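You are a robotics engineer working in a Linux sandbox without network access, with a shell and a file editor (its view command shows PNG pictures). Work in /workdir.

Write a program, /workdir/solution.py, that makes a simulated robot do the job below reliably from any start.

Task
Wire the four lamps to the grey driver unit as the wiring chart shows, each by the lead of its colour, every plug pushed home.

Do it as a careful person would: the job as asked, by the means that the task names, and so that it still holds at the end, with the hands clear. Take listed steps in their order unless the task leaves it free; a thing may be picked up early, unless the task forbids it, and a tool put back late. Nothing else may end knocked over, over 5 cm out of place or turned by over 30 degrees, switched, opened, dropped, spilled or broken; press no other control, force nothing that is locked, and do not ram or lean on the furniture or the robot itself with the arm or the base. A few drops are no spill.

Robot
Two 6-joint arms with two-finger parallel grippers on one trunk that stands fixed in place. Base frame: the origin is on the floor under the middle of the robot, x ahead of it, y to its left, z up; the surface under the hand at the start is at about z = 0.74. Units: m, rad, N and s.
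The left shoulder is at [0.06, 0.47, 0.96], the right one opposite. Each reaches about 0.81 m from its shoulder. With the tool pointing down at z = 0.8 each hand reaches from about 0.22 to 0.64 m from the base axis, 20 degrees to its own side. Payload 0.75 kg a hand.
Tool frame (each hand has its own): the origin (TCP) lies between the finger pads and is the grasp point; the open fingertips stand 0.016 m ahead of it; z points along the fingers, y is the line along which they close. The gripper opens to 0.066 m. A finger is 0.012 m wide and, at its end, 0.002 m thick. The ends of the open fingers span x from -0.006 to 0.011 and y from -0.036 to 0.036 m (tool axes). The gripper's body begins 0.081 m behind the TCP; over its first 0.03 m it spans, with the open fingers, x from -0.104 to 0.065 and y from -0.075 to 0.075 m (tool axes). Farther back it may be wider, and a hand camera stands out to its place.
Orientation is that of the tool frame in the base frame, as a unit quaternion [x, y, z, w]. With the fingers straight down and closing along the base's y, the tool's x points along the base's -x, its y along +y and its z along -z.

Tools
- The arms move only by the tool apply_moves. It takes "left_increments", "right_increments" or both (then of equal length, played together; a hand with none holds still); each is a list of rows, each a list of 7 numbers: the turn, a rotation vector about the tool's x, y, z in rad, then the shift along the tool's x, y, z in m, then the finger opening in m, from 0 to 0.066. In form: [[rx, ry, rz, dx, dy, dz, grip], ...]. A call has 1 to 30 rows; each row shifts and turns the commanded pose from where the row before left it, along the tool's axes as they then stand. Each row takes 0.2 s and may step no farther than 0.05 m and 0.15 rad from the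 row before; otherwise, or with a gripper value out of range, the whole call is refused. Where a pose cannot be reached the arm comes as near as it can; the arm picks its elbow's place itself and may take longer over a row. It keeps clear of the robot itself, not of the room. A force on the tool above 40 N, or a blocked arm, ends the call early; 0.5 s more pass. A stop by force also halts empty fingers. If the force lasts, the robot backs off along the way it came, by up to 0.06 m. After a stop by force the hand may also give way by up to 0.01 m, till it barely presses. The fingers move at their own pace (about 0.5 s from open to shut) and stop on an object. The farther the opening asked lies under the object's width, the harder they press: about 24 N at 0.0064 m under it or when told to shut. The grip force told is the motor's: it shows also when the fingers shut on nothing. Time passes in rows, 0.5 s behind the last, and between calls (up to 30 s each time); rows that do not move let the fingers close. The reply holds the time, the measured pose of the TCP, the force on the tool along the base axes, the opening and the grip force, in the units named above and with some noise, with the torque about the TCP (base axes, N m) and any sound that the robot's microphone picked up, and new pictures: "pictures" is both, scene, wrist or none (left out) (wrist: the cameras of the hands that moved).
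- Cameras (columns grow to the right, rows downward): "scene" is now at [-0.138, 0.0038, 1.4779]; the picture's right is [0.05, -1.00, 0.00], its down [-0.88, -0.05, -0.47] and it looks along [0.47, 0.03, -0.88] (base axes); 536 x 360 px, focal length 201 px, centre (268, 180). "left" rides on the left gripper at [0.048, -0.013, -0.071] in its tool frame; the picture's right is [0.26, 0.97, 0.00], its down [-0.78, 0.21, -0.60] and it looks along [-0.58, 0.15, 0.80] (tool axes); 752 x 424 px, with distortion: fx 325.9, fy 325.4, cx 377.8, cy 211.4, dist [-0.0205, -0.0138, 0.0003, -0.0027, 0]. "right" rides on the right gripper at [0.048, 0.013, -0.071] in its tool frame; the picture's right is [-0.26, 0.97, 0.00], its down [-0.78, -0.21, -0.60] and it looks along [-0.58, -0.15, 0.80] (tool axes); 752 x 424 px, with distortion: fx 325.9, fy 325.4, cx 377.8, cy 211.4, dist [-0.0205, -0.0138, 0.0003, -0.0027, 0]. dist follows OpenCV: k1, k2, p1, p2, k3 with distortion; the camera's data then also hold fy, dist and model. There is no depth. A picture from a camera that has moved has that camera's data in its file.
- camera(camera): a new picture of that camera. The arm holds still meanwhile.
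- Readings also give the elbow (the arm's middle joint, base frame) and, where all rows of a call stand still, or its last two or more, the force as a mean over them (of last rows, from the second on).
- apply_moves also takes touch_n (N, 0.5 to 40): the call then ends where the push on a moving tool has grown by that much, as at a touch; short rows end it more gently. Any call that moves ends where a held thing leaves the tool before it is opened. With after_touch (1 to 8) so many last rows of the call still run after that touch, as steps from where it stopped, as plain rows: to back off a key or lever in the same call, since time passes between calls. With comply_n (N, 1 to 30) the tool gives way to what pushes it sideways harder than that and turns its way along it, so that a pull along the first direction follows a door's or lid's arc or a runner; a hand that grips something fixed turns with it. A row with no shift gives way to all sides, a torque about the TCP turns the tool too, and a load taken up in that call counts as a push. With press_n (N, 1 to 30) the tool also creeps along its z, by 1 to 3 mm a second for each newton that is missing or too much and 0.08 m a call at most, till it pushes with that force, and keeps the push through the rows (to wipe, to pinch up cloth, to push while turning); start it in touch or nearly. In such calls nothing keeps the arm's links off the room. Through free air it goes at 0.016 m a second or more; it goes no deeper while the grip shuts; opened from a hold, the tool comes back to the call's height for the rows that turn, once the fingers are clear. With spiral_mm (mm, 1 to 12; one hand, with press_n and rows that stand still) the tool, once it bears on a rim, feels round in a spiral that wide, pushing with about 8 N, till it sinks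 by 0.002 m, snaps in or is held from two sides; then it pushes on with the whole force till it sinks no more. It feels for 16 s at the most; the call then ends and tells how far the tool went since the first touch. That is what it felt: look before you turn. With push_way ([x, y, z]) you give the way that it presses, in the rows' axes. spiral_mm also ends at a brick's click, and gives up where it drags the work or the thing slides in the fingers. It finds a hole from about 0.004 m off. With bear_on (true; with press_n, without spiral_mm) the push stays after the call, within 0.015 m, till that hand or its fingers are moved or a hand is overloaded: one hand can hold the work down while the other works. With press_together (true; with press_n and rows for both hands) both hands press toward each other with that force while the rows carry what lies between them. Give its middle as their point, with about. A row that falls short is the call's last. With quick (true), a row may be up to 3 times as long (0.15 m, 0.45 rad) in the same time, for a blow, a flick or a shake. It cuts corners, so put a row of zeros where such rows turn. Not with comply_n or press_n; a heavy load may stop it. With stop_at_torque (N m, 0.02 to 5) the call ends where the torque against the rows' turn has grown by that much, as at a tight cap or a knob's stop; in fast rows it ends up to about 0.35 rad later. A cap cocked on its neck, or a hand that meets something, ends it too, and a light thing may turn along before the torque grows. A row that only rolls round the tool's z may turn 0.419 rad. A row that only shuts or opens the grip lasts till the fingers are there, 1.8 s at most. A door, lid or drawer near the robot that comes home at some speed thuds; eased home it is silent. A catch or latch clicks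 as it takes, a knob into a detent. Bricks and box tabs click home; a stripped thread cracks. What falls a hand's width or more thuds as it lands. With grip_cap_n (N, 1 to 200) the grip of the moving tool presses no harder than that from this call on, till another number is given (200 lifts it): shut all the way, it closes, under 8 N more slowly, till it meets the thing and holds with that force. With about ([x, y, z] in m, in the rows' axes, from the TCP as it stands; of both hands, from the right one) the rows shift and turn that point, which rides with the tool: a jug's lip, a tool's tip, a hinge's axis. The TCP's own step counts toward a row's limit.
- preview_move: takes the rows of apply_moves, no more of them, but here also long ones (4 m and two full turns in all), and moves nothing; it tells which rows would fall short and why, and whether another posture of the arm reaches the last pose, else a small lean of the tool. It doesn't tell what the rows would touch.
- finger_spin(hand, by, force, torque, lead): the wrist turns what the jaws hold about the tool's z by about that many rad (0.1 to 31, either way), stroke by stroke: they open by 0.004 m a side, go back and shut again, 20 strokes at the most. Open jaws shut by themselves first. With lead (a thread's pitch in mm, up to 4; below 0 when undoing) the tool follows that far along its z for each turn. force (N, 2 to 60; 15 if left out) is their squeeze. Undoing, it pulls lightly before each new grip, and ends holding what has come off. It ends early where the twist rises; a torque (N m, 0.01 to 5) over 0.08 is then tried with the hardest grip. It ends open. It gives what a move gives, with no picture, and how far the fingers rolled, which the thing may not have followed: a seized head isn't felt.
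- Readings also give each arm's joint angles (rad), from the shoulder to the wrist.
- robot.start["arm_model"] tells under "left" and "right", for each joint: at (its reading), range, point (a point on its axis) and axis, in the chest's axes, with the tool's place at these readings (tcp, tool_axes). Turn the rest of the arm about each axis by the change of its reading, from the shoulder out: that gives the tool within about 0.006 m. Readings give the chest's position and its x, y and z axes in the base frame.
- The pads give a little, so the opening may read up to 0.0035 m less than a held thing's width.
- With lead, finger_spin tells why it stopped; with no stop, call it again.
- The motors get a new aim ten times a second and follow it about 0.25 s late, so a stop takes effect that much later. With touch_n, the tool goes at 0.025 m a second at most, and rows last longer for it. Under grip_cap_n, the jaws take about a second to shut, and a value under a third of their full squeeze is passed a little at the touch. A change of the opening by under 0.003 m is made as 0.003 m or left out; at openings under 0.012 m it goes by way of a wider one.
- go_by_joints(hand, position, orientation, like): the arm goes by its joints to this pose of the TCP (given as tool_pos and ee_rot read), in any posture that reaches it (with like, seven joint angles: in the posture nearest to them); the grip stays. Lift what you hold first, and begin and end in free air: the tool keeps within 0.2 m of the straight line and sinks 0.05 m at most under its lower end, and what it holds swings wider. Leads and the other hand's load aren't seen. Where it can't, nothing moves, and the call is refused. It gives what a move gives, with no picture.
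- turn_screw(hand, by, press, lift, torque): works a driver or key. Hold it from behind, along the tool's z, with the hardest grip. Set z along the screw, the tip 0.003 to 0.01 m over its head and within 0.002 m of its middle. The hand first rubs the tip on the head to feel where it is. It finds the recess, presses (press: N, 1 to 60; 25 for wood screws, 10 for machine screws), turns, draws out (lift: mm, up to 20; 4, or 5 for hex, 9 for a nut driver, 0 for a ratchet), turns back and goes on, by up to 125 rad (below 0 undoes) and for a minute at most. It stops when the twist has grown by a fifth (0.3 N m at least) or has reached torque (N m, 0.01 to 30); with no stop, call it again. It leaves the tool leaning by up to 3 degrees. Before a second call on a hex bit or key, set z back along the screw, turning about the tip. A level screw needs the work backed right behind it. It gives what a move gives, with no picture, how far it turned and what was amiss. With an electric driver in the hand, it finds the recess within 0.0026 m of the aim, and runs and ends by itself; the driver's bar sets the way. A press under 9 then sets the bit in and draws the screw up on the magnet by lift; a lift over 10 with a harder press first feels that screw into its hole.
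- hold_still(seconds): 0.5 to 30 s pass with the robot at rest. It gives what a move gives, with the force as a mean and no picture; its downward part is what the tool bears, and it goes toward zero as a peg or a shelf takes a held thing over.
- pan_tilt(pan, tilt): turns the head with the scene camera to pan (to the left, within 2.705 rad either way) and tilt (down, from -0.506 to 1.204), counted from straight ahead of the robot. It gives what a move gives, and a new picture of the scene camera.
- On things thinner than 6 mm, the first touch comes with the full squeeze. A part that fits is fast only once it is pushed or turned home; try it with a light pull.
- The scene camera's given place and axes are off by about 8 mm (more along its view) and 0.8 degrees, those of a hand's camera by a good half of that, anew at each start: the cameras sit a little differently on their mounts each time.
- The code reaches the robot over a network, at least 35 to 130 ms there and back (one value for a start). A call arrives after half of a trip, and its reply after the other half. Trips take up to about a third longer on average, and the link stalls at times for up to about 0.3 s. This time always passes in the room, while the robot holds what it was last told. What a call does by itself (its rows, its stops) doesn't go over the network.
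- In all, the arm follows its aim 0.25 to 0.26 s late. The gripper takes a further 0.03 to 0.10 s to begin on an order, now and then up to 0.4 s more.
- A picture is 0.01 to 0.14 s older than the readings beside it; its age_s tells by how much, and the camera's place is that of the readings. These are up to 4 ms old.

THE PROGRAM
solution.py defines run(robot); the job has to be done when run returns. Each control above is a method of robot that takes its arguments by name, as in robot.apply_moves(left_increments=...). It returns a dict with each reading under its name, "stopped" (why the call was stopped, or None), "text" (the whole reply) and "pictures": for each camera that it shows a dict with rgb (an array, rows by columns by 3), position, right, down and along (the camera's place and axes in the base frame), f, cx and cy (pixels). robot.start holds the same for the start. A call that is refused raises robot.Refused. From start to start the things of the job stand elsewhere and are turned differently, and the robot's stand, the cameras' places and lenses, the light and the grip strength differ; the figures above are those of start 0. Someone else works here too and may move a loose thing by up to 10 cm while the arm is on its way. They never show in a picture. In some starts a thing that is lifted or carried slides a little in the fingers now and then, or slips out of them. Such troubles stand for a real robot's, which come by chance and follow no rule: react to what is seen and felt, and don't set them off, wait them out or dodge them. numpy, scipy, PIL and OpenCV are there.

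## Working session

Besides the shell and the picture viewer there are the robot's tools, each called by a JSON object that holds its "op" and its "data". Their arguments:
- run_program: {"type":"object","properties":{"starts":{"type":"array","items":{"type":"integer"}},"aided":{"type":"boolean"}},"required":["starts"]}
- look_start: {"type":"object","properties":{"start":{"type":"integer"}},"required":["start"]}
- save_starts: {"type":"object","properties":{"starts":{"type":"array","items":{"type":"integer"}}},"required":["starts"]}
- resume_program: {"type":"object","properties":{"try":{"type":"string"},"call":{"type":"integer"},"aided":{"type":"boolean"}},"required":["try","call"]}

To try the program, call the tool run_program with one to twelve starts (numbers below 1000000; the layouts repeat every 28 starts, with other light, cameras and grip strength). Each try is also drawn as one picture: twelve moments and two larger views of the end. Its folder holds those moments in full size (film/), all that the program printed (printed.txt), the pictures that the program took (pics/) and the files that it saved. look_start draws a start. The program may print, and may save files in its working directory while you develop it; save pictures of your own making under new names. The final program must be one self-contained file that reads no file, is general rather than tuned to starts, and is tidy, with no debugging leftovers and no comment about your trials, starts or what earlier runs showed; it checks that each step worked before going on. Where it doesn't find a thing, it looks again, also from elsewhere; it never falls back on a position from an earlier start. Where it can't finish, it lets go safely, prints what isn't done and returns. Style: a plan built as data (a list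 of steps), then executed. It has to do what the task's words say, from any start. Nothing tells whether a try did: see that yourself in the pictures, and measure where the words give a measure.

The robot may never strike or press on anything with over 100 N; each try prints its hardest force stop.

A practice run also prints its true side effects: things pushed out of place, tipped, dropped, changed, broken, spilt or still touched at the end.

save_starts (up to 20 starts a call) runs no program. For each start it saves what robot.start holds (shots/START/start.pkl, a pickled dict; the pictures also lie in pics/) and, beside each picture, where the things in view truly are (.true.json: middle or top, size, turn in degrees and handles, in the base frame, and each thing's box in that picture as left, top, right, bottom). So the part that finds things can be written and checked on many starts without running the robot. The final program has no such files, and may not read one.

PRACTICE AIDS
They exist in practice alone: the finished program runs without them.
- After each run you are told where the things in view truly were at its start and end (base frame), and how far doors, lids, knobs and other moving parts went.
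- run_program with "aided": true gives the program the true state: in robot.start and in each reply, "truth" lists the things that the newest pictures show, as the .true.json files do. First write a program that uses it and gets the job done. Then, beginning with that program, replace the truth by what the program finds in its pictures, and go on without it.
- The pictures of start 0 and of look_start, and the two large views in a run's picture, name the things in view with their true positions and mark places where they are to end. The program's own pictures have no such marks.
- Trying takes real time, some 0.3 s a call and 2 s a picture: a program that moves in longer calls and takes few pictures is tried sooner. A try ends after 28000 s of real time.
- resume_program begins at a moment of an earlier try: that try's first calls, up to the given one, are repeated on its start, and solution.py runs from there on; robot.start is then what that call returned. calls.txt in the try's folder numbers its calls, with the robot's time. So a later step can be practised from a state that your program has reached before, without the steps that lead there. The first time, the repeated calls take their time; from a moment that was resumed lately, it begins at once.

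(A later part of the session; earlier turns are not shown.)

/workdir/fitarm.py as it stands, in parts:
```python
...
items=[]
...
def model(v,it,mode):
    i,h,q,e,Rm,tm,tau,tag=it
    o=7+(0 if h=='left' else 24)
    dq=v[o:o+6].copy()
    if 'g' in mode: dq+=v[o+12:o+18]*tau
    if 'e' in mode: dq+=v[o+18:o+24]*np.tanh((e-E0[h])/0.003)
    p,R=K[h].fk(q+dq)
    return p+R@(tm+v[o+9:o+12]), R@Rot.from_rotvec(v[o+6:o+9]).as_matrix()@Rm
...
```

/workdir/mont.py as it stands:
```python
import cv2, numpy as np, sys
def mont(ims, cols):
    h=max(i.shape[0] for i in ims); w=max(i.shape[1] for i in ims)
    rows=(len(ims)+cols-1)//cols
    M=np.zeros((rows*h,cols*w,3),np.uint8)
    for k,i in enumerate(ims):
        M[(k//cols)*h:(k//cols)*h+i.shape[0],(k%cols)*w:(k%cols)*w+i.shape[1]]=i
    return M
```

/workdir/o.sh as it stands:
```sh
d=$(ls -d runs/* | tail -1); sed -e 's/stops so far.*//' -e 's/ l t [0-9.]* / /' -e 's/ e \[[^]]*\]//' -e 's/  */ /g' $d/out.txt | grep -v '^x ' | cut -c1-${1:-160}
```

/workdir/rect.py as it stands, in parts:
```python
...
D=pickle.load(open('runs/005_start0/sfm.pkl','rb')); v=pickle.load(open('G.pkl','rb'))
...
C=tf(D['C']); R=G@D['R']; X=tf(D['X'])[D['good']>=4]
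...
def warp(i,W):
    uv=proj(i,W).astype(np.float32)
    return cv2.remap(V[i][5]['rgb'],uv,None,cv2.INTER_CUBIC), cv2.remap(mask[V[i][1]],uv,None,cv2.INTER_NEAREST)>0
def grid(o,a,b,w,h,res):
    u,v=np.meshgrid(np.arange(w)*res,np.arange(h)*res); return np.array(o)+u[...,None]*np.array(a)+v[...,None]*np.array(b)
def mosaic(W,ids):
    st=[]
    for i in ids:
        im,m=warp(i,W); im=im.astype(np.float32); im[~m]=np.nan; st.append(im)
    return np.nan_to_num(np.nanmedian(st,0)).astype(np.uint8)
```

View /workdir/v/b.png

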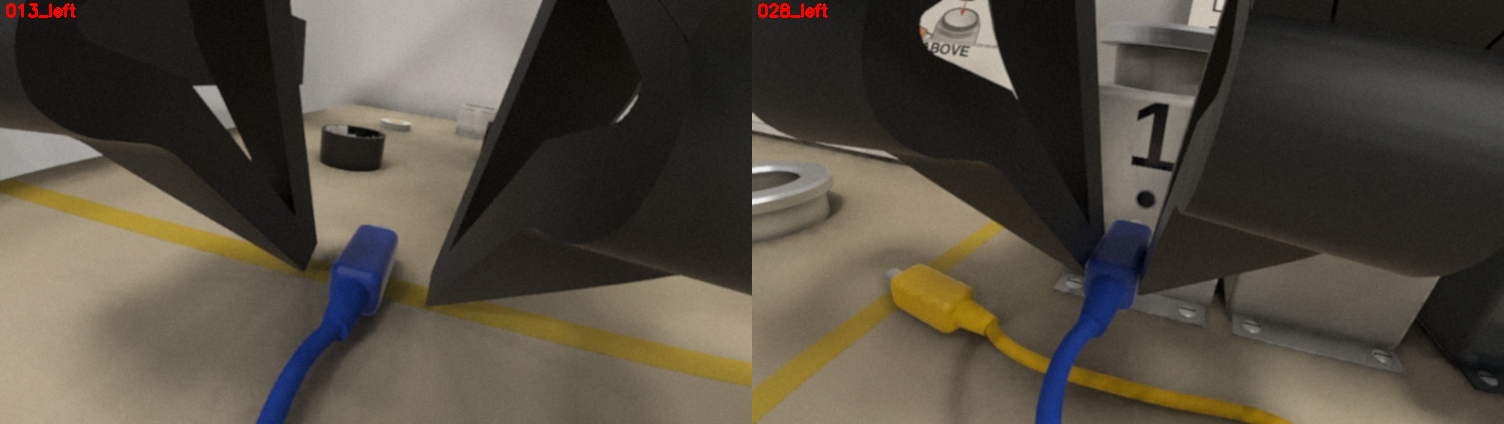

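View /workdir/v/a.png

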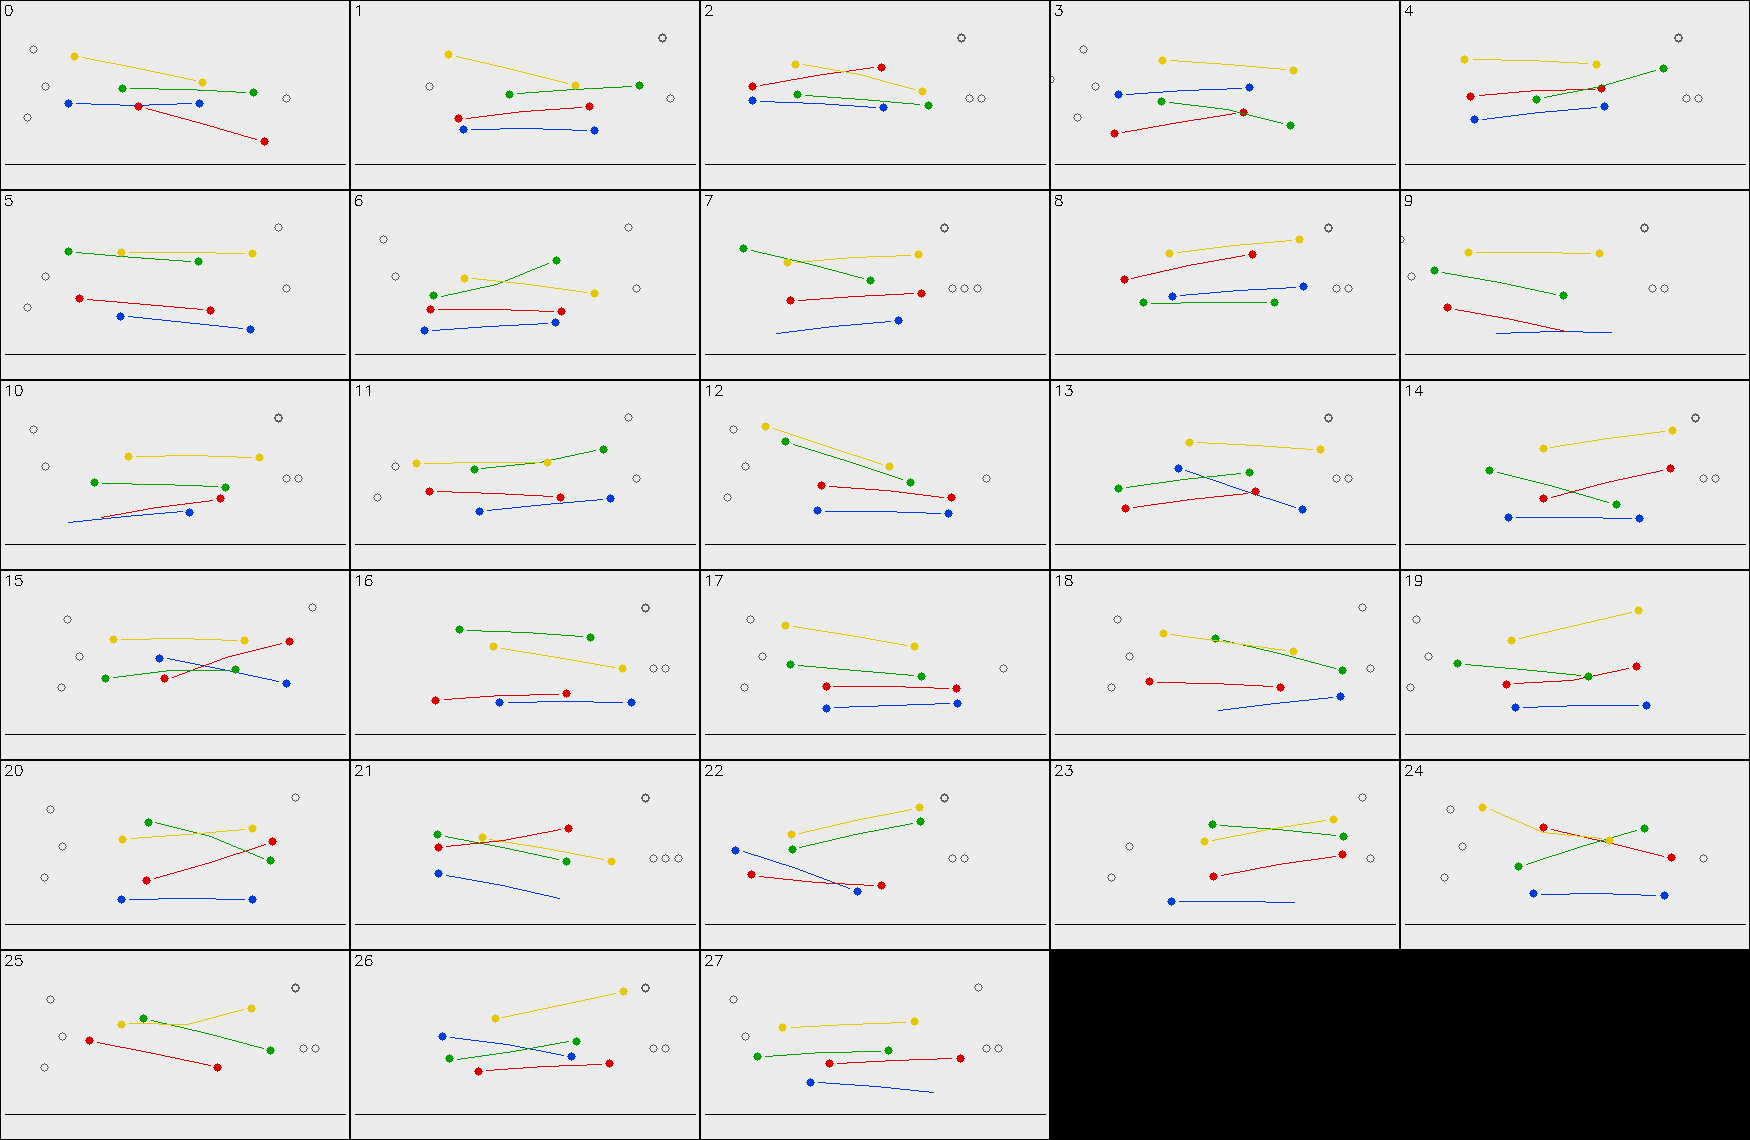

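```bash
cd /workdir && grep -l spiral runs/*/solution.py; for r in 007 008 009 010; do echo == $r; sed -n '/^def run/,$p' runs/${r}_start0/solution.py | cut -c1-200; done; sed -e 's/stops so far.*//' -e 's/ l t [0-9.]* / /' -e 's/  */ /g' runs/011_start0/out.txt | grep -v '^x ' | cut -c1-170 | head -50
```

```text
== 007
def run(robot):
    say([k for k in robot.start])
    L=Arm(robot,'left'); R=Arm(robot,'right'); L.grip=0.0
    O=ori(0,30); t0=np.array([0.5025-0.029,0.238,0.7893])
    L.go(t0+[-0.03,0,0],O,still=1)
    for off in ((0,0),(0.002,0),(0,-0.002),(0,0.003)):
        say('=== off',off)
        t=t0+[0,*off]
        for d in (0.02,0.012,0.007,0.003):
            r=L.by(t+[-d,0,0]-L.p,still=0,tag='near')
        r=L.by(np.zeros(3),pics='wrist'); truth(r,'blue plug',L.p)
        for k in range(12):
            r=L.by(np.array([0.003,0,0]),tag='push')
            if L.F[0]<-30 or r['stopped']: break
        r=L.by(np.zeros(3),pics='wrist'); truth(r,'blue plug',L.p)
        R.by(np.zeros(3),pics='wrist')
        for k in range(9):
            r=L.by(np.array([-0.006,0,0]),tag='pull')
            if L.p[0]<t0[0]-0.008: break
        r=L.by(t0+[-0.03,0,0]-L.p,pics='wrist'); truth(r,'blue plug',L.p)
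    save()
== 008
def run(robot):
    L=Arm(robot,'left'); R=Arm(robot,'right')
    R.go([0.33,-0.30,1.0],ori(0,0))
    for p in ([0.45,0.238,0.80],[0.45,0.02,0.80]):
        L.go(p,ori(0,25),still=1)
        qc=L.K.ik(L.cp,L.cR,L.q)
        rows=[]
        for k in range(24):
            rows+=L.rows(*L.K.fk(qc+(-1)**(k//2)*(1-(k//2)/12)*np.array([.008,.018,.018,.008,.008,.008])),n=1)
        rows+=L.rows(*L.K.fk(qc),n=1)
        L.play(rows,tag='dither')
        z=[[0,0,0,0,0,0,L.grip]]*6
        for j in range(6):
            for s in (1,-1):
                d=np.zeros(6); d[j]=s*[.003,.007,.007,.003,.003,.003][j]
                L.play(L.rows(*L.K.fk(qc+d),n=1)+z,tag='id')
        L.play(L.rows(*L.K.fk(qc),n=1)+z,tag='zero')
        if p[1]<0.1:
          for j in range(6):
            for s in [1]*6+[-1]*10+[1]*4:
                qc[j]+=s*[.002,.004,.004,.002,.002,.002][j]
                L.play(L.rows(*L.K.fk(qc),n=1),tag='ramp%d'%j)
    save()
== 009
def run(robot):
    L=Arm(robot,'left'); R=Arm(robot,'right')
    R.go([0.33,-0.30,1.0],ori(0,0))
    L.go([0.40,0.05,0.83],ori(0,25)); L.go([0.42,0.05,0.80],ori(0,25),still=1)
    g=L.grip
    for k in range(10): L.play([[0,0,0,0,0,0,g]],tag='zero')
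    for k in range(6):
        r=robot.hold_still(seconds=1.0); L.take(r); LOG.append(('hold','left',L.cp,L.cR,r))
    for k in range(16): L.by(np.array([0.001,0,0]),tag='x1')
    for k in range(8): L.by(np.array([0.003,0,0]),step=0.0005,tag='x3slow')
    for k in range(12): L.play(L.rows(L.cp,L.cR@rv([0,0.002,0])),tag='pitch')
    for k in range(12): L.play(L.rows(L.cp,L.cR@rv([0,0,0.002])),tag='roll')
    save()
== 010
def run(robot):
    L=Arm(robot,'left'); R=Arm(robot,'right'); L.grip=0.0
    global say
    O=ori(0,30); t0=np.array([0.4745,0.238,0.7893])
    L.go(t0+[-0.03,0,0],O,still=1)
    for off in ((0,0),(1,0),(2,0),(0,1),(1,1),(1,-1),(0,-1),(-1,0),(0,2),(1,2),(2,1),(2,-1),(1,-2)):
        t=t0+np.array([0,*off])/1e3
        L.by(t+[-0.016,0,0]-L.p+[0.002,0,-0.001],tag='x')
        for d in (0.009,0.006,0.004,0.002):
            r=L.by(t+[-d,0,0]-L.p,still=0,tag='x')
        lag0=L.cp-L.rp; say('=== off',off)
        for k in range(8):
            lag=L.cp-L.rp-lag0
            d=t-L.p; d[0]=0.002
            if lag[0]>0.0008: d[2]+=0.001
            r=L.by(d,tag='push')
            if (L.cp-L.rp-lag0)[0]>0.004 : break
        r=L.by(np.zeros(3),pics='wrist',tag='x'); truth(r,'blue plug',L.p)
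        if L.p[0]>t0[0]+0.002: break
        L.by(t+[-0.022,0,0]-L.p-(L.cp-L.rp),tag='x')
    save()
push p [477.7 237.7 790.1] lag [1.8 0.1 0.7] e [-3 1 -4 1 -2 -4] F [-18.1 7.9 9.4] o 0.012 24.1 
 truth [0.481, 0.235, 0.781] -166.0 93 [0.773, 0.788]
push p [479.5 237.8 789.9] lag [2. 0.2 1.6] e [-3 -2 -1 -7 -4 6] F [-19.9 9.1 8.7] o 0.012 24.1 
 truth [0.483, 0.235, 0.781] -162.0 93 [0.773, 0.789]
push p [479.8 237.7 789.8] lag [3.7 0.3 2.6] e [ -5 -2 -4 -10 -6 6] F [-21.3 9.8 9.6] o 0.012 23.5 
 truth [0.483, 0.235, 0.781] -162.0 93 [0.773, 0.789]
push p [480. 237.6 789.7] lag [5.5 0.6 3.7] e [ -8 -3 -6 -14 -8 7] F [-23. 9.7 10. ] o 0.012 24.2 
 truth [0.483, 0.235, 0.781] -162.0 93 [0.773, 0.789]
push p [480.3 237.5 789.2] lag [7.2 0.9 5.3] e [-11 -5 -9 -8 -8 0] F [-25.3 11.1 11.2] o 0.012 24.6 
 truth [0.483, 0.235, 0.78] -165.0 94 [0.772, 0.789]
push p [480.4 237.4 789.2] lag [9.1 1.4 7. ] e [-13 -6 -11 -16 -8 5] F [-24.2 10.7 7.8] o 0.012 24.0 
 truth [0.483, 0.235, 0.78] -164.0 94 [0.772, 0.789]
push p [480.9 237.7 789.4] lag [10.6 1.5 8.4] e [-15 -9 -11 -24 -13 12] F [-27.3 11.4 8.6] o 0.012 24.1 
 truth [0.483, 0.235, 0.78] -159.0 94 [0.772, 0.789]
push p [481. 237.7 789.5] lag [12.5 1.6 9.7] e [-18 -9 -16 -18 -12 5] F [-26.5 10.2 8.2] o 0.012 24.4 
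 truth [0.483, 0.235, 0.78] -159.0 94 [0.772, 0.789]
push p [481.4 237.7 789.6] lag [14.1 1.8 11. ] e [-20 -10 -16 -27 -16 11] F [-29.2 11.9 6.8] o 0.012 24.1 
 truth [0.484, 0.235, 0.78] -155.0 94 [0.772, 0.789]
push p [484.9 237.8 789.6] lag [12.6 1.9 12.1] e [-17 -15 -12 -28 -12 17] F [-23.3 8.4 3. ] o 0.012 24.0 heard: snap 
 truth [0.487, 0.235, 0.781] -157.0 94 [0.772, 0.789]
push p [485. 237.7 789.6] lag [14.5 2. 13.3] e [-19 -14 -18 -24 -10 9] F [-26. 10.5 3.6] o 0.012 24.6 
 truth [0.487, 0.235, 0.781] -156.0 94 [0.772, 0.789]
push p [485.2 237.8 789.7] lag [16.3 2.1 14.4] e [-22 -15 -20 -25 -14 8] F [-29.3 11. 4.3] o 0.012 24.0 
 truth [0.487, 0.235, 0.781] -153.0 94 [0.772, 0.789]
push p [485.3 237.7 789.7] lag [18.2 2.2 15.5] e [-24 -15 -22 -31 -17 11] F [-31.8 11.6 5.9] o 0.012 23.5 
 truth [0.487, 0.235, 0.781] -149.0 93 [0.773, 0.789]
push p [485.4 237.6 789.8] lag [20.1 2.4 16.5] e [-27 -14 -27 -27 -18 5] F [-34.2 14.1 6.4] o 0.012 24.2 
 truth [0.487, 0.235, 0.781] -145.0 93 [0.773, 0.789]
 truth [0.487, 0.235, 0.781] -145.0 93 [0.773, 0.789]
pull p [485.5 237.6 789.9] lag [17.1 2.7 15.6] e [-24 -20 -12 -43 -26 19] F [-25.4 7.6 7.2] o 0.012 24.5 
pull p [485.5 237.5 789.9] lag [14.1 3. 14.9] e [-23 -24 -1 -41 -31 17] F [-18.8 1.5 7.4] o 0.012 24.3 
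pull p [485.5 237.6 789.7] lag [11.1 3.2 14.3] e [-19 -27 5 -38 -27 23] F [-12.9 -0.9 5.8] o 0.012 24.1 
pull p [485.2 237.7 789.6] lag [ 8.3 3.2 13.9] e [-15 -30 9 -33 -20 21] F [-9.9 -1.6 3.7] o 0.012 23.9 
pull p [485. 237.7 789.6] lag [ 5.5 3.2 13.5] e [-12 -33 13 -27 -13 21] F [-5.1 -3.9 -0.4] o 0.012 23.9 
pull p [484.9 237.9 789.6] lag [ 2.6 3.1 13. ] e [ -7 -35 17 -21 -7 18] F [-0.7 -4.8 -2.2] o 0.012 23.8 
pull p [484.8 237.9 789.5] lag [-0.3 2.9 12.7] e [ -3 -39 24 -20 -4 21] F [ 2.5 -7.3 -3.9] o 0.012 23.7 
pull p [484.5 238. 789.6] lag [-3.1 2.7 12.2] e [ 1 -41 27 -11 3 17] F [ 6.5 -7.3 -7.7] o 0.012 24.2 
pull p [484.1 238.1 789.4] lag [-5.7 2.3 11.9] e [ 7 -43 31 -10 10 24] F [ 13.5 -9.4 -12. ] o 0.012 24.4 
pull p [483.9 238.4 789.6] lag [-8.5 1.7 11.4] e [ 12 -45 36 -6 13 22] F [ 15.8 -9.8 -12.2] o 0.012 24.0 
pull p [483. 238.5 790.4] lag [-10.6 0.9 10.1] e [ 16 -44 37 -2 16 23] F [ 18.1 -10.5 -15.3] o 0.012 23.8 
pull p [480.9 238.6 790.6] lag [-11.5 0.1 8.6] e [ 19 -41 37 -3 17 23] F [ 17.4 -10.3 -13.5] o 0.012 23.9 
pull p [474.8 239.4 791.9] lag [-8.3 -1.6 5.9] e [ 16 -27 24 1 11 16] F [ 6.6 -4.4 -4.6] o 0.012 24.6 heard: pop 
pull p [473.5 241. 790.9] lag [-10. -4.8 4.2] e [ 23 -23 25 -6 5 21] F [ 7.4 -4.2 -4.4] o 0.012 24.2 
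 truth [0.476, 0.238, 0.781] -165.0 93 [0.773, 0.789]
```

```bash
cd /workdir && python - <<'E'
import pickle,numpy as np,cv2,json
from mont import mont
ims=[]
for s in range(28):
    S=pickle.load(open(f'shots/{s}/start.pkl','rb'))
    if s<28: print(s,S['left_tool_pos'],S['right_tool_pos'],np.round(S['pictures']['left']['f']),S['chest position'],S.get('head pan, tilt'))
    if s in (1,4,9,14,19,23):
        for h in ('left','right'):
            ims.append(cv2.resize(S['pictures'][h]['rgb'][::-1,::-1,::-1],None,fx=.55,fy=.55,interpolation=cv2.INTER_AREA))
cv2.imwrite('v/a.png',mont(ims,4))
print(S.keys(), S['pictures']['scene'].keys())
E
```

```text
0 [0.3167, 0.1576, 1.0321] [0.273, -0.095, 1.0517] 326.0 [-0.0001, 0.0001, 0.9601] [0.054, 1.084]
1 [0.3439, 0.0811, 1.0161] [0.3532, -0.2234, 1.0267] 326.0 [-0.0001, -0.0001, 0.9599] [0.051, 0.901]
2 [0.3003, 0.1878, 1.0902] [0.3477, -0.0548, 0.9798] 326.0 [-0.0, 0.0001, 0.9599] [-0.113, 0.803]
3 [0.3449, 0.2356, 1.018] [0.2774, -0.0803, 1.071] 326.0 [0.0, -0.0, 0.96] [0.035, 0.85]
4 [0.259, 0.1307, 1.0894] [0.2699, -0.1023, 1.0579] 326.0 [0.0, 0.0, 0.9601] [0.298, 0.97]
5 [0.3109, 0.1704, 1.0962] [0.2788, -0.0741, 1.0649] 326.0 [0.0001, -0.0001, 0.9601] [-0.154, 1.0]
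6 [0.3691, 0.1965, 1.028] [0.3435, -0.0777, 1.0169] 326.0 [-0.0001, -0.0002, 0.9602] [-0.131, 0.855]
7 [0.3435, 0.3781, 1.0992] [0.3497, -0.0334, 0.9796] 326.0 [0.0, -0.0001, 0.9601] [0.454, 0.852]
8 [0.2601, 0.1292, 1.0823] [0.3363, -0.1061, 1.0326] 326.0 [-0.0001, 0.0, 0.9599] [-0.099, 0.988]
9 [0.4318, 0.4106, 1.0138] [0.3489, -0.0408, 0.9795] 326.0 [-0.0001, -0.0001, 0.9599] [0.288, 0.878]
10 [0.3668, 0.1998, 1.0283] [0.3333, -0.1141, 0.9809] 326.0 [-0.0001, 0.0, 0.96] [0.202, 1.005]
11 [0.345, 0.2361, 1.0232] [0.3237, -0.1407, 1.007] 326.0 [0.0, 0.0, 0.9602] [-0.168, 0.96]
12 [0.3209, 0.1493, 1.03] [0.2669, -0.1128, 1.0645] 326.0 [0.0003, 0.0001, 0.9599] [0.059, 0.81]
13 [0.3086, 0.1737, 1.0751] [0.338, -0.0992, 0.9804] 326.0 [0.0, 0.0001, 0.96] [0.002, 0.841]
14 [0.2713, 0.1007, 1.0582] [0.366, -0.2011, 1.0104] 326.0 [0.0001, 0.0001, 0.96] [0.099, 0.792]
15 [0.3377, 0.1027, 1.017] [0.3363, -0.2488, 1.0922] 326.0 [0.0001, 0.0001, 0.9601] [0.091, 0.82]
16 [0.2609, 0.1274, 1.0897] [0.3141, -0.1628, 1.0307] 326.0 [-0.0001, 0.0001, 0.9599] [-0.188, 1.04]
17 [0.3383, 0.1032, 1.0294] [0.2607, -0.1251, 1.0854] 326.0 [0.0, -0.0001, 0.9599] [0.019, 0.899]
18 [0.3386, 0.1015, 0.9806] [0.3437, -0.2379, 1.0652] 326.0 [-0.0, 0.0001, 0.96] [-0.086, 1.021]
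19 [0.4259, 0.3616, 1.0119] [0.3495, -0.0308, 0.9789] 326.0 [-0.0001, 0.0002, 0.9603] [0.19, 0.838]
20 [0.3275, 0.133, 1.003] [0.315, -0.1608, 1.0894] 326.0 [-0.0001, 0.0001, 0.96] [0.073, 1.08]
21 [0.263, 0.1223, 1.0714] [0.3599, -0.2117, 1.0431] 326.0 [0.0001, -0.0001, 0.96] [-0.112, 1.115]
22 [0.3775, 0.3349, 1.0666] [0.3508, -0.0136, 0.9789] 326.0 [-0.0001, 0.0, 0.9601] [0.066, 0.888]
23 [0.2832, 0.0584, 1.0696] [0.3115, -0.1675, 1.0926] 326.0 [0.0001, -0.0, 0.9602] [-0.236, 1.037]
24 [0.3369, 0.1047, 0.9801] [0.2627, -0.1201, 1.0716] 326.0 [0.0, -0.0002, 0.9599] [-0.005, 1.021]
25 [0.3324, 0.1216, 1.0079] [0.3074, -0.1749, 1.0827] 326.0 [-0.0, 0.0001, 0.96] [0.049, 0.976]
26 [0.2683, 0.109, 1.0594] [0.3593, -0.212, 1.0592] 326.0 [0.0001, 0.0001, 0.96] [-0.049, 1.002]
27 [0.3718, 0.1907, 0.9813] [0.3304, -0.1234, 0.9809] 326.0 [-0.0, -0.0001, 0.96] [0.106, 0.991]
dict_keys(['stopped', 'text', 'clock', 'left_tool_pos', 'left_ee_rot', 'left_force', 'left_torque', 'left_opening', 'left_grip_force', 'left_joint angles', 'left_elbow', 'right_tool_pos', 'right_ee_rot', 'right_force', 'right_torque', 'right_opening', 'right_grip_force', 'right_joint angles', 'right_elbow', 'chest position', 'chest axes', 'head pan, tilt', 'pictures', 'arm_model']) dict_keys(['position', 'right', 'down', 'along', 'f', 'cx', 'cy', 'age_s', 'rgb'])
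```

View /workdir/v/a.png

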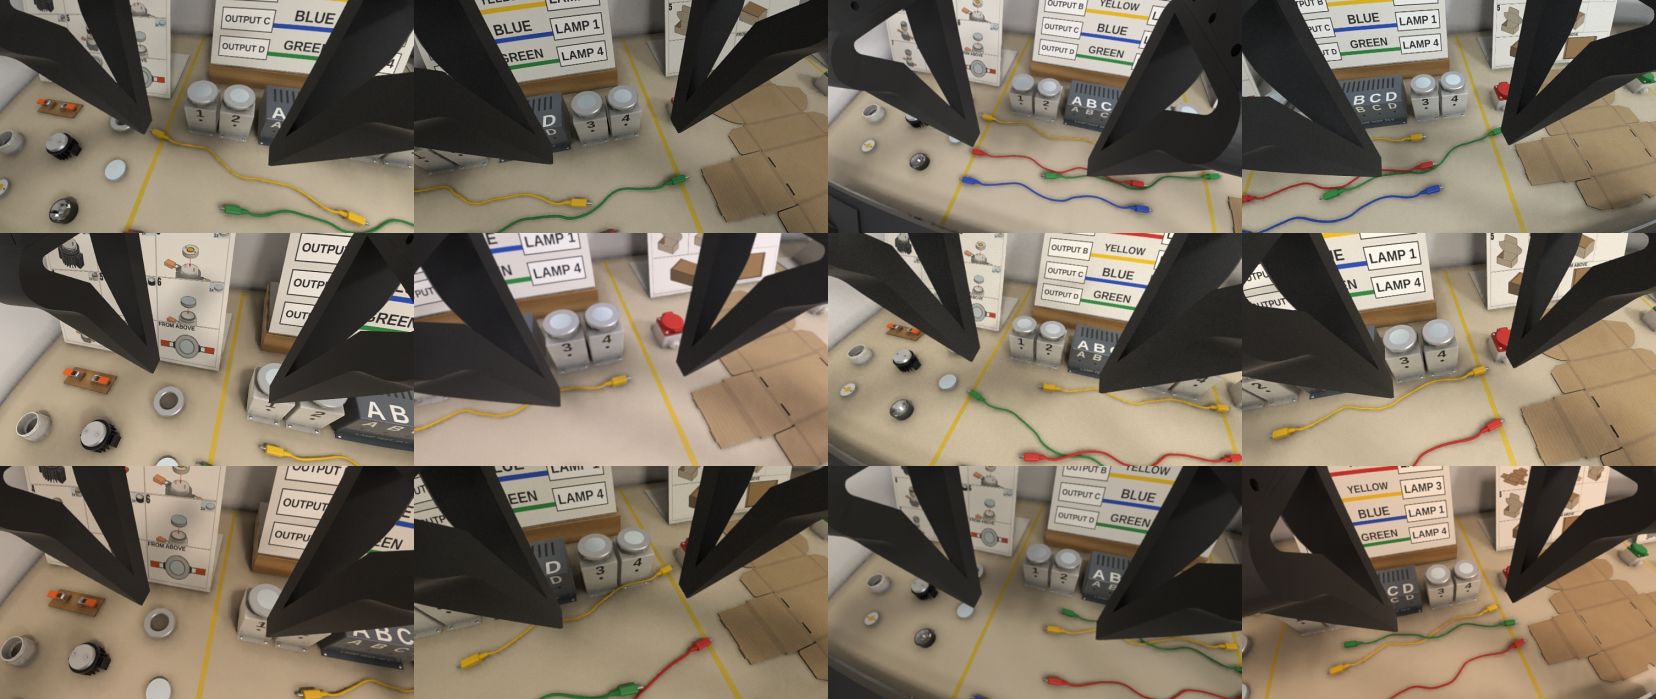

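```bash
cd /workdir && cat > face.py <<'E'
from rect import *
res=0.00025
tiles=[];out={}
for name,dy in zip('12ABCD34',(0.2,0.13,0.054,0.018,-0.018,-0.054,-0.13,-0.2)):
    y=0.038+dy
    W=grid([0.5025,y+0.02,0.780+0.04],[0,-1,0],[0,0,-1],161,221,res)
    c=np.array([0.5025,y,0.795]); ids=[]
    for i in range(len(V)):
        if D['cnt'][i]<40: continue
        d=c-C[i]; n=np.linalg.norm(d); im,m=warp(i,W)
        if m[20:190,30:130].mean()>0.97 and d[0]/n>0.5: ids.append((n/(d[0]/n),i))
    ids=[i for _,i in sorted(ids)[:5]]
    M=mosaic(W,ids); out[name]=M; tiles.append(M[...,::-1]); print(name,ids)
pickle.dump(out,open('face.pkl','wb'))
cv2.imwrite('v/a.png',cv2.resize(mont(tiles,8),None,fx=1.3,fy=1.3))
E
python face.py
```

```text
1 [23, 22, 5, 25, 34]
2 [21, 20, 22, 24, 25]
A [19, 17, 18, 16, 60]
B [17, 15, 16, 14, 11]
C [13, 15, 57, 14, 12]
D [13, 59, 57, 12, 58]
3 [63, 61, 62, 60, 54]
4 [64, 68, 78, 72, 73]
```

View /workdir/v/a.png

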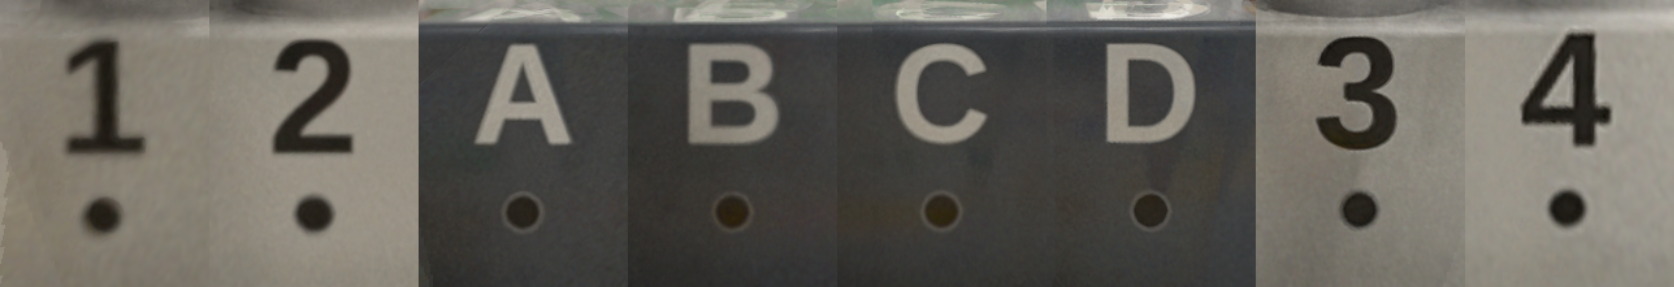

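```bash
cd /workdir && cat > glyfit.py <<'E'
import pickle,numpy as np,cv2
from scipy.optimize import least_squares
from mont import mont
F=pickle.load(open('face.pkl','rb'))
v,u=np.mgrid[:221,:161]; X=(u-80)*0.25; Y=(160-v)*0.25
G={'1':[[(-.27,.26),(0.02,.44),(0.02,-.42)],[(-.26,-.42),(.28,-.42)]],
'2':[[(-.24,.24),(-.15,.39),(.02,.43),(.2,.36),(.23,.18),(.1,.0),(-.14,-.2),(-.25,-.41),(.28,-.42)]],
'3':[[(-.24,.27),(-.13,.41),(.08,.42),(.23,.3),(.17,.1),(-.03,.02),(.18,-.04),(.26,-.22),(.15,-.4),(-.1,-.42),(-.26,-.27)]],
'4':[[(.15,-.42),(.15,.42),(-.3,-.22),(.3,-.22)]],
'A':[[(-.36,-.44),(-.03,.44),(.03,.44),(.36,-.44)],[(-.24,-.18),(.24,-.18)]],
'B':[[(-.33,0.02),(.15,.02),(.31,.13),(.3,.33),(.13,.42),(-.33,.42),(-.33,-.42),(.17,-.42),(.35,-.3),(.34,-.1),(.15,.02)]],
'C':[[(.35,.24),(.2,.4),(-.03,.43),(-.26,.32),(-.36,.08),(-.34,-.17),(-.18,-.38),(.05,-.43),(.24,-.37),(.36,-.23)]],
'D':[[(-.33,.42),(.08,.41),(.28,.28),(.36,.0),(.28,-.28),(.08,-.41),(-.33,-.42),(-.33,.42)]]}
def dist(lines,x,y):
    d=np.full(x.shape,9.)
    for L in lines:
        for a,b in zip(L[:-1],L[1:]):
            e=b-a; t=np.clip(((x-a[0])*e[0]+(y-a[1])*e[1])/(e@e+1e-9),0,1); d=np.minimum(d,np.hypot(x-a[0]-t*e[0],y-a[1]-t*e[1]))
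    return d
T=[]
for k,M in F.items():
    g=M.astype(float).mean(2); m=np.hypot(X,Y)<6
    def hr(p):
        r=np.hypot(X-p[0],Y-p[1])[m]; A=np.c_[np.ones(r.size),X[m],Y[m],np.tanh((r-p[2])/p[3]),np.exp(-((r-p[2]-.3)/.4)**2)*(k in'ABCD')]
        return A@np.linalg.lstsq(A,g[m],rcond=None)[0]-g[m]
    h=least_squares(hr,[0,-.3,3.3,.4]).x
    H=0.0215e3 if k.isdigit() else 19.; x=(X-h[0])/H; y=(Y-h[1]-22.5)/H; m=(np.abs(x)<.62)&(np.abs(y)<.55)
    n=np.cumsum([len(L) for L in G[k]])[:-1]; p0=np.concatenate(G[k]).ravel()
    def ren(p): return 0.5-0.5*np.tanh((dist(np.split(p.reshape(-1,2),n),x[m],y[m])-0.09)/0.025)
    def gr(p):
        A=np.c_[np.ones(m.sum()),y[m],ren(p)]; c=np.linalg.lstsq(A,g[m],rcond=None)[0]; return np.r_[(A@c-g[m])/abs(c[2]),(p-p0)*6]
    p=least_squares(gr,p0).x
    print(repr(k)+':',[[tuple(int(round(100*c)) for c in q) for q in L] for L in np.split(p.reshape(-1,2),n)],'#',np.round(h,2),round(np.corrcoef(ren(p),g[m])[0,1],3))
    im=M[...,::-1].copy(); im[...,2][m]=ren(p)*255; T.append(im)
cv2.imwrite('v/a.png',mont(T,8))
E
python glyfit.py
cat > fing.py <<'E'
import pickle,numpy as np,cv2
from mont import mont
for r in ('005','006'):
    L=pickle.load(open(f'runs/{r}_start0/log.pkl','rb'))
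    print(r,[(i,e[1][0],e[4][e[1]+'_opening']) for i,e in enumerate(L) if e[4]['pictures']][:25])
E
python fing.py; python fitarm.py | grep -E '^(mode|left|right)'
```

```text
'1': [[(-22, 35), (4, 45), (3, -40)], [(-23, -40), (28, -40)]] # [-0.44 -1.49  3.33  0.97] -0.971
'2': [[(-25, 31), (-15, 42), (6, 44), (20, 37), (23, 21), (16, 6), (-17, -22), (-29, -41), (26, -42)]] # [ 0.05 -1.1   3.46  0.7 ] -0.982
'A': [[(-35, -41), (-6, 42), (6, 42), (36, -42)], [(-24, -15), (24, -15)]] # [-0.09 -0.74  3.23  0.52] 0.984
'B': [[(-33, 3), (15, 3), (31, 21), (28, 36), (11, 43), (-34, 43), (-34, -40), (15, -40), (35, -31), (36, -13), (16, 3)]] # [-0.02 -0.66  3.23  0.61] 0.972
'C': [[(34, 29), (18, 41), (-7, 42), (-27, 33), (-36, 12), (-33, -20), (-19, -36), (2, -42), (21, -38), (34, -25)]] # [-0.06 -0.51  3.26  0.56] 0.981
'D': [[(-36, 42), (7, 42), (29, 28), (36, 0), (27, -27), (7, -40), (-34, -41), (-33, 42)]] # [-0.11 -0.41  3.25  0.29] 0.966
'3': [[(-27, 31), (-14, 42), (12, 41), (23, 25), (9, 1), (-5, 1), (9, 1), (25, -20), (17, -39), (-10, -43), (-28, -30)]] # [-0.2  -0.24  3.44  0.48] -0.948
'4': [[(15, -41), (15, 60), (-35, -20), (30, -22)]] # [-0.49  0.04  3.41  0.58] -0.954
005 [(1, 'l', 0.066), (2, 'l', 0.066), (3, 'l', 0.066), (4, 'l', 0.066), (5, 'l', 0.066), (6, 'l', 0.066), (7, 'l', 0.066), (8, 'l', 0.066), (9, 'l', 0.066), (10, 'l', 0.066), (11, 'l', 0.066), (12, 'l', 0.066), (13, 'l', 0.066), (14, 'l', 0.066), (15, 'l', 0.066), (16, 'l', 0.066), (17, 'l', 0.066), (18, 'l', 0.066), (19, 'l', 0.066), (20, 'l', 0.066), (21, 'l', 0.066), (22, 'l', 0.066), (23, 'l', 0.066), (24, 'l', 0.066), (25, 'l', 0.066)]
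006 [(1, 'l', 0.0349), (2, 'l', 0.0349), (3, 'l', 0.0349), (10, 'l', 0.0347), (11, 'l', 0.0122), (12, 'l', 0.0122), (13, 'l', 0.0122), (14, 'r', 0.066), (15, 'r', 0.066), (16, 'l', 0.012), (17, 'l', 0.012), (18, 'l', 0.012), (19, 'l', 0.012), (20, 'l', 0.012), (21, 'l', 0.012), (22, 'l', 0.012), (23, 'r', 0.066)]
mode  rms mm [0.4  0.36 1.84] deg [0.09 0.24 0.1 ] G [ 0.63 -0.39 -2.11] [ 0.89 -0.6   0.27] scale -0.0017612642524010408
left dq [ 0.37  0.23  0.09 -2.    0.24 -1.48] mount [0.29 0.11 0.04] [-4.71  0.75  2.94] g deg/m [-0. -0.  0.  0. -0. -0.] b [-0. -0.  0. -0.  0.  0.]
right dq [-0.05 -0.05  0.28  1.36 -1.1   1.66] mount [ 0.47 -0.43  0.03] [ 1.77  1.07 -3.83] g deg/m [0. 0. 0. 0. 0. 0.] b [0. 0. 0. 0. 0. 0.]
mode g rms mm [0.37 0.34 1.84] deg [0.09 0.25 0.1 ] G [ 0.65 -0.41 -2.1 ] [ 1.28 -0.41 -0.41] scale -0.002728966036179866
left dq [ 0.32  0.46 -0.25 -2.02  0.22 -1.51] mount [0.3  0.06 0.04] [-4.73  0.6   3.06] g deg/m [ 0.   -0.27  1.15  1.39 -1.7  -0.01] b [ 0.  0.  0.  0. -0. -0.]
right dq [-0.07  0.44 -0.34  1.36 -1.18  1.62] mount [ 0.46 -0.46  0.03] [ 1.85  1.03 -3.47] g deg/m [-0.   -0.76  1.83  1.56  3.12 -0.  ] b [0. 0. 0. 0. 0. 0.]
mode ge rms mm [0.34 0.34 1.85] deg [0.09 0.24 0.1 ] G [ 0.65 -0.4  -2.12] [ 1.03 -0.53 -0.38] scale -0.002710978003499693
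left dq [ 0.34  0.45 -0.25 -2.03  0.24 -1.5 ] mount [0.31 0.07 0.04] [-4.68  0.55  2.97] g deg/m [ 0.   -0.25  1.16  1.37 -2.44 -0.01] b [ 0.   -0.   -0.01  0.   -0.02 -0.  ]
right dq [-0.05  0.43 -0.24  1.37 -1.19  1.66] mount [ 0.47 -0.46  0.03] [ 1.88  0.87 -3.58] g deg/m [ 0.   -0.77  1.55  1.12  2.87 -0.  ] b [ 0.01  0.   -0.03 -0.02 -0.03 -0.02]
```

View /workdir/v/a.png

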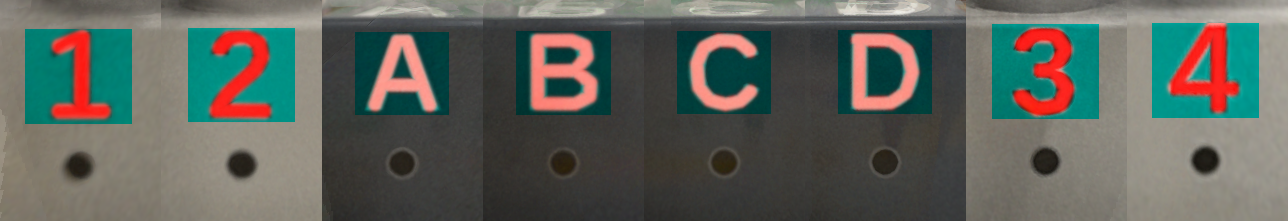

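```bash
mkdir -p /workdir/src && cd /workdir && cat > src/a_core.py <<'E'
"""Wire the four lamps to the driver unit as the wiring chart shows."""
import itertools
from dataclasses import dataclass, field

import cv2
import numpy as np
from scipy.optimize import least_squares
from scipy.spatial.transform import Rotation

MM = 0.001
EX, EY, EZ = np.eye(3)
SIDES = {"left": 1, "right": -1}
JOINTS = [0, 1, 3, 4, 5, 6]  # the joint readings that belong to real joints
OPEN = 0.066

# One finger as a wedge in the tool frame, y counted outward from its pad.
FINGER = MM * np.array([(x, y, z) for z, xs, ys in (
    (17, (-2, 11), (0, 2)), (-45, (-22, 22), (0, 36))) for x in xs for y in ys])


class Failed(Exception):
    """A step did not work; the message says how."""


# ---------------------------------------------------------------- geometry

def turn(vector):
    return cv2.Rodrigues(np.asarray(vector, float))[0]


def turn_vector(matrix):
    return Rotation.from_matrix(matrix).as_rotvec()


def attitude(yaw=0.0, tilt=0.0, roll=0.0):
    """Tool axes, fingers down, then tilted ahead, rolled and yawed (degrees)."""
    yaw, tilt, roll = np.radians([yaw, tilt, roll])
    return turn(EZ * yaw) @ turn(EX * roll) @ turn(-EY * tilt) @ np.diag([-1.0, 1.0, -1.0])


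def unit(vector):
    return vector / np.linalg.norm(vector, axis=-1, keepdims=True)


def plane_grid(corner, across, down, size, step):
    """Points of a picture-like grid on a plane; size is (columns, rows)."""
    u, v = np.meshgrid(np.arange(size[0]) * step, np.arange(size[1]) * step)
    return corner + u[..., None] * across + v[..., None] * down


class Chain:
    """Kinematics of one arm."""

    def __init__(self, model, chest):
        self.home = np.array(model["at"])[JOINTS]
        self.limits = np.array(model["range"])[JOINTS]
        self.points = np.array(model["point"])[JOINTS] + chest
        self.axes = unit(np.array(model["axis"])[JOINTS])
        self.tcp = np.array(model["tcp"]) + chest
        self.tool = Rotation.from_matrix(np.array(model["tool_axes"]).T).as_matrix()

    def links(self, q):
        """Tool position and axes, and each joint's point and axis."""
        R, t, points, axes = np.eye(3), np.zeros(3), [], []
        for point, axis, angle in zip(self.points, self.axes, q - self.home):
            points.append(R @ point + t)
            axes.append(R @ axis)
            R = R @ turn(axis * angle)
            t = points[-1] - R @ point
        return R @ self.tcp + t, R @ self.tool, np.array(points), np.array(axes)

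    def pose(self, q):
        return self.links(q)[:2]

    def jacobian(self, q):
        p, R, points, axes = self.links(q)
        return p, R, np.vstack([np.cross(axes, p - points).T, axes.T])

    def solve(self, p, R, q):
        """Joint angles near q that give the pose, or None."""
        for _ in range(40):
            at, axes, J = self.jacobian(q)
            error = np.r_[p - at, turn_vector(R @ axes.T)]
            if np.abs(error).max() < 1e-6:
                return q
            step = np.linalg.solve(J.T @ J + 1e-6 * np.eye(6), J.T @ error)
            q = q + step * min(1.0, 0.4 / np.abs(step).max())
        return None


class View:
    """A picture of a hand camera, placed by its arm's present calibration."""

    def __init__(self, arm, picture):
        self.arm, self.q, self.opening = arm, arm.q, arm.opening
        self.rgb = picture["rgb"]
        self.focal = np.array([picture["f"], picture["fy"]])
        self.centre = np.array([picture["cx"], picture["cy"]]) - 0.5
        self.lens = picture["dist"]
        self.marks = {}
        self.place(arm.errors)

    def place(self, errors):
        self.tcp, self.tool = self.arm.chain.pose(self.q + errors[:6])
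        offset, axes = self.arm.mount
        self.position = self.tcp + self.tool @ (offset + errors[9:12])
        self.axes = self.tool @ turn(errors[6:9]) @ axes

    def project(self, points):
        local = (points - self.position) @ self.axes
        depth = np.maximum(local[..., 2], 1e-3)
        x, y = local[..., 0] / depth, local[..., 1] / depth
        k1, k2, p1, p2 = self.lens[:4]
        r2 = np.minimum(x * x + y * y, 2.5)
        radial = 1 + k1 * r2 + k2 * r2 * r2
        x, y = np.clip(x, -9, 9), np.clip(y, -9, 9)
        return self.centre + self.focal * np.stack([
            x * radial + 2 * p1 * x * y + p2 * (r2 + 2 * x * x),
            y * radial + 2 * p2 * x * y + p1 * (r2 + 2 * y * y)], -1)

    def free(self, margin):
        """Mask of the pixels that lie more than margin from both fingers."""
        mask = np.ones(self.rgb.shape[:2], np.uint8)
        for side in (1, -1):
            corners = (FINGER + EY * self.opening / 2) * [1, side, 1]
            pixels = self.project(self.tcp + corners @ self.tool.T)
            cv2.fillConvexPoly(mask, cv2.convexHull(np.round(pixels).astype(np.int32)), 0)
        return cv2.erode(mask, np.ones((2 * margin + 1,) * 2, np.uint8))

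    def unwarp(self, grid, margin=4):
        """The colours at the grid's points, and which of the points are seen."""
        pixels = self.project(grid).astype(np.float32)
        colours = cv2.remap(self.rgb.astype(np.float32), pixels, None, cv2.INTER_LINEAR)
        return colours, cv2.remap(self.free(margin), pixels, None, cv2.INTER_NEAREST) > 0


# -------------------------------------------------------------------- arms

class Arm:
    """One arm. Poses given to it and read from it are true, calibrated poses."""

    def __init__(self, robot, name):
        start = robot.start
        self.robot, self.name, self.side = robot, name, SIDES[name]
        self.chain = Chain(start["arm_model"][name], np.array(start["chest position"]))
        self.errors = np.zeros(12)  # six joint offsets, the camera's turn and its shift
        self.take(start)
        self.command, self.grip = self.read, OPEN
        picture, (p, R) = start["pictures"][name], self.read
        axes = np.array([picture["right"], picture["down"], picture["along"]]).T
        self.mount = R.T @ (picture["position"] - p), Rotation.from_matrix(R.T @ axes).as_matrix()

    def take(self, reply):
        def get(key):
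            return np.array(reply[f"{self.name}_{key}"])
        self.read = get("tool_pos"), Rotation.from_quat(get("ee_rot")).as_matrix()
        angles = get("joint angles")[JOINTS]
        refined = self.chain.solve(*self.read, angles)
        self.q = angles if refined is None or np.abs(refined - angles).max() > 0.03 else refined
        self.force, self.opening = get("force"), float(get("opening"))
        self.text, self.stopped = reply["text"], reply["stopped"]

    @property
    def pose(self):
        return self.chain.pose(self.q + self.errors[:6])

    @property
    def lag(self):
        """How far the commanded position lies ahead of the tool."""
        return self.command[0] - self.read[0]

    def posture(self, p, R):
        """True joint angles for a pose, elbow up, or None where there is little margin."""
        wrist = p - 0.2 * R[:, 2] - self.chain.points[1]
        bearing = -self.side * np.arctan2(wrist[1], wrist[0])
        yaw = np.arctan2(-R[0, 1], R[1, 1])
        q = self.chain.solve(p, R, np.array([bearing, 0.6, 1.4, 0.0, 1.1, bearing + self.side * yaw]))
        if q is None or q[2] > 2.75 or q[4] < 0.25:
            return None
        inside = (q > self.chain.limits[:, 0] + 0.1) & (q < self.chain.limits[:, 1] - 0.1)
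        return q if inside.all() else None

    def rows_to(self, p, R, pace):
        """Rows that bring the commanded pose, as the motors count it, straight to p, R."""
        at, axes = self.command
        spin = turn_vector(axes.T @ R)
        count = int(np.ceil(max(np.linalg.norm(p - at) / pace, np.linalg.norm(spin) / 0.14, 1e-9)))
        rows = []
        for _ in range(count):
            rows.append([*(spin / count).tolist(), *(axes.T @ (p - at) / count).tolist(), self.grip])
            axes = axes @ turn(spin / count)
        self.command = p, R
        return rows

    def play(self, rows, **options):
        """Run rows; False if the robot stopped them."""
        for first in range(0, len(rows), 30):
            self.take(self.robot.apply_moves(
                **{f"{self.name}_increments": rows[first:first + 30]}, **options))
            if self.stopped:
                self.command = self.read
                return False
        return True

    def go(self, *poses, pace=0.03):
        """Move in straight lines through the poses."""
        rows = []
        for p, R in poses:
            q = self.posture(p, R)
            if q is None:
                raise Failed(f"the {self.name} hand cannot reach {np.round(p, 3)}")
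            rows += self.rows_to(*self.chain.pose(q - self.errors[:6]), pace)
        if not self.play(rows):
            raise Failed(f"the {self.name} hand was stopped: {self.stopped}")

    def shift(self, step, pace=0.03):
        """Shift the commanded position; False if the robot stopped the move."""
        return self.play(self.rows_to(self.command[0] + step, self.command[1], pace))

    def set_grip(self, opening):
        self.grip = opening
        self.play([[0.0] * 6 + [opening]] * 2)

    def look(self):
        reply = self.robot.camera(camera=self.name)
        self.take(reply)
        return View(self, reply["pictures"][self.name])
E
cat > dev.py <<'E'
import pickle,numpy as np,cv2,glob,sys,types
from mont import mont
np.set_printoptions(precision=3,suppress=True,linewidth=170)
src=''.join(open(f).read() for f in sorted(glob.glob('src/[a-y]_*.py')))
open('prog.py','w').write(src)
from prog import *
import prog
def fake(s):
    return types.SimpleNamespace(start=pickle.load(open(f'shots/{s%28}/start.pkl','rb')))
def oldviews(run,arms):
    out=[]
    for e in pickle.load(open(f'runs/{run}_start0/log.pkl','rb')):
        r=e[4]
        for h in arms:
            if h in (r['pictures'] or {}) and h==e[1]:
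                arms[h].take(r); out.append(View(arms[h],r['pictures'][h]))
    return out
E0={'left':np.r_[np.radians([0.37,0.23,0.09,-2.,0.24,-1.48,0.29,0.11,0.04]),-4.71e-3,.75e-3,2.94e-3],'right':np.r_[np.radians([-0.05,-0.05,0.28,1.36,-1.1,1.66,0.47,-0.43,0.03]),1.77e-3,1.07e-3,-3.83e-3]}
def bgr(a): return np.ascontiguousarray(np.clip(a,0,255).astype(np.uint8)[...,::-1])
def flip(a): return np.ascontiguousarray(a[::-1,::-1])
E
cat > t1.py <<'E'
from dev import *
rb=fake(0); A={h:Arm(rb,h) for h in SIDES}
for h in A: A[h].errors=E0[h]
V5=oldviews('005',A); V6=oldviews('006',A)
ims=[]
for v in (V5[0],V5[45],V6[3],V6[4]):
    im=bgr(255*(v.rgb/255.)**0.6); m=v.free(0)
    cv2.drawContours(im,cv2.findContours(m,cv2.RETR_LIST,cv2.CHAIN_APPROX_NONE)[0],-1,(0,0,255),1); ims.append(flip(im))
cv2.imwrite('v/a.png',mont(ims,2))
for v in V5[::9]: print(v.arm.name,v.q,v.arm.posture(v.tcp,v.tool)-v.q-v.arm.errors[:6] if v.arm.posture(v.tcp,v.tool) is not None else None)
E
python t1.py
```

```text
left [0.873 0.202 1.486 0.001 1.438 0.868] [ 0. -0.  0.  0. -0.  0.]
left [ 1.043  0.751  1.297 -0.001  0.661 -0.008] [ 0. -0.  0. -0. -0.  0.]
left [ 0.835  0.598  1.704 -0.546  0.388  1.353] [-0. -0. -0. -0. -0.  0.]
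left [ 0.82   0.473  1.691 -0.248  1.23   2.494] [-0. -0.  0.  0. -0.  0.]
left [ 0.802  0.384  1.61  -0.137  1.042  0.862] [-0. -0.  0.  0. -0.  0.]
right [0.717 0.478 1.179 0.351 1.882 0.755] [ 0.  0. -0. -0.  0. -0.]
right [ 1.048  0.57   1.529 -0.245  0.6    1.286] [ 0. -0.  0.  0. -0. -0.]
right [ 0.817  0.696  1.544 -0.548  0.568  1.254] [-0. -0. -0.  0.  0. -0.]
right [ 0.815  0.392  1.617 -0.14   1.041  0.876] [ 0. -0.  0.  0. -0. -0.]
right [ 0.814  0.373  1.61  -0.143  1.043  0.88 ] [ 0. -0.  0.  0. -0.  0.]
```

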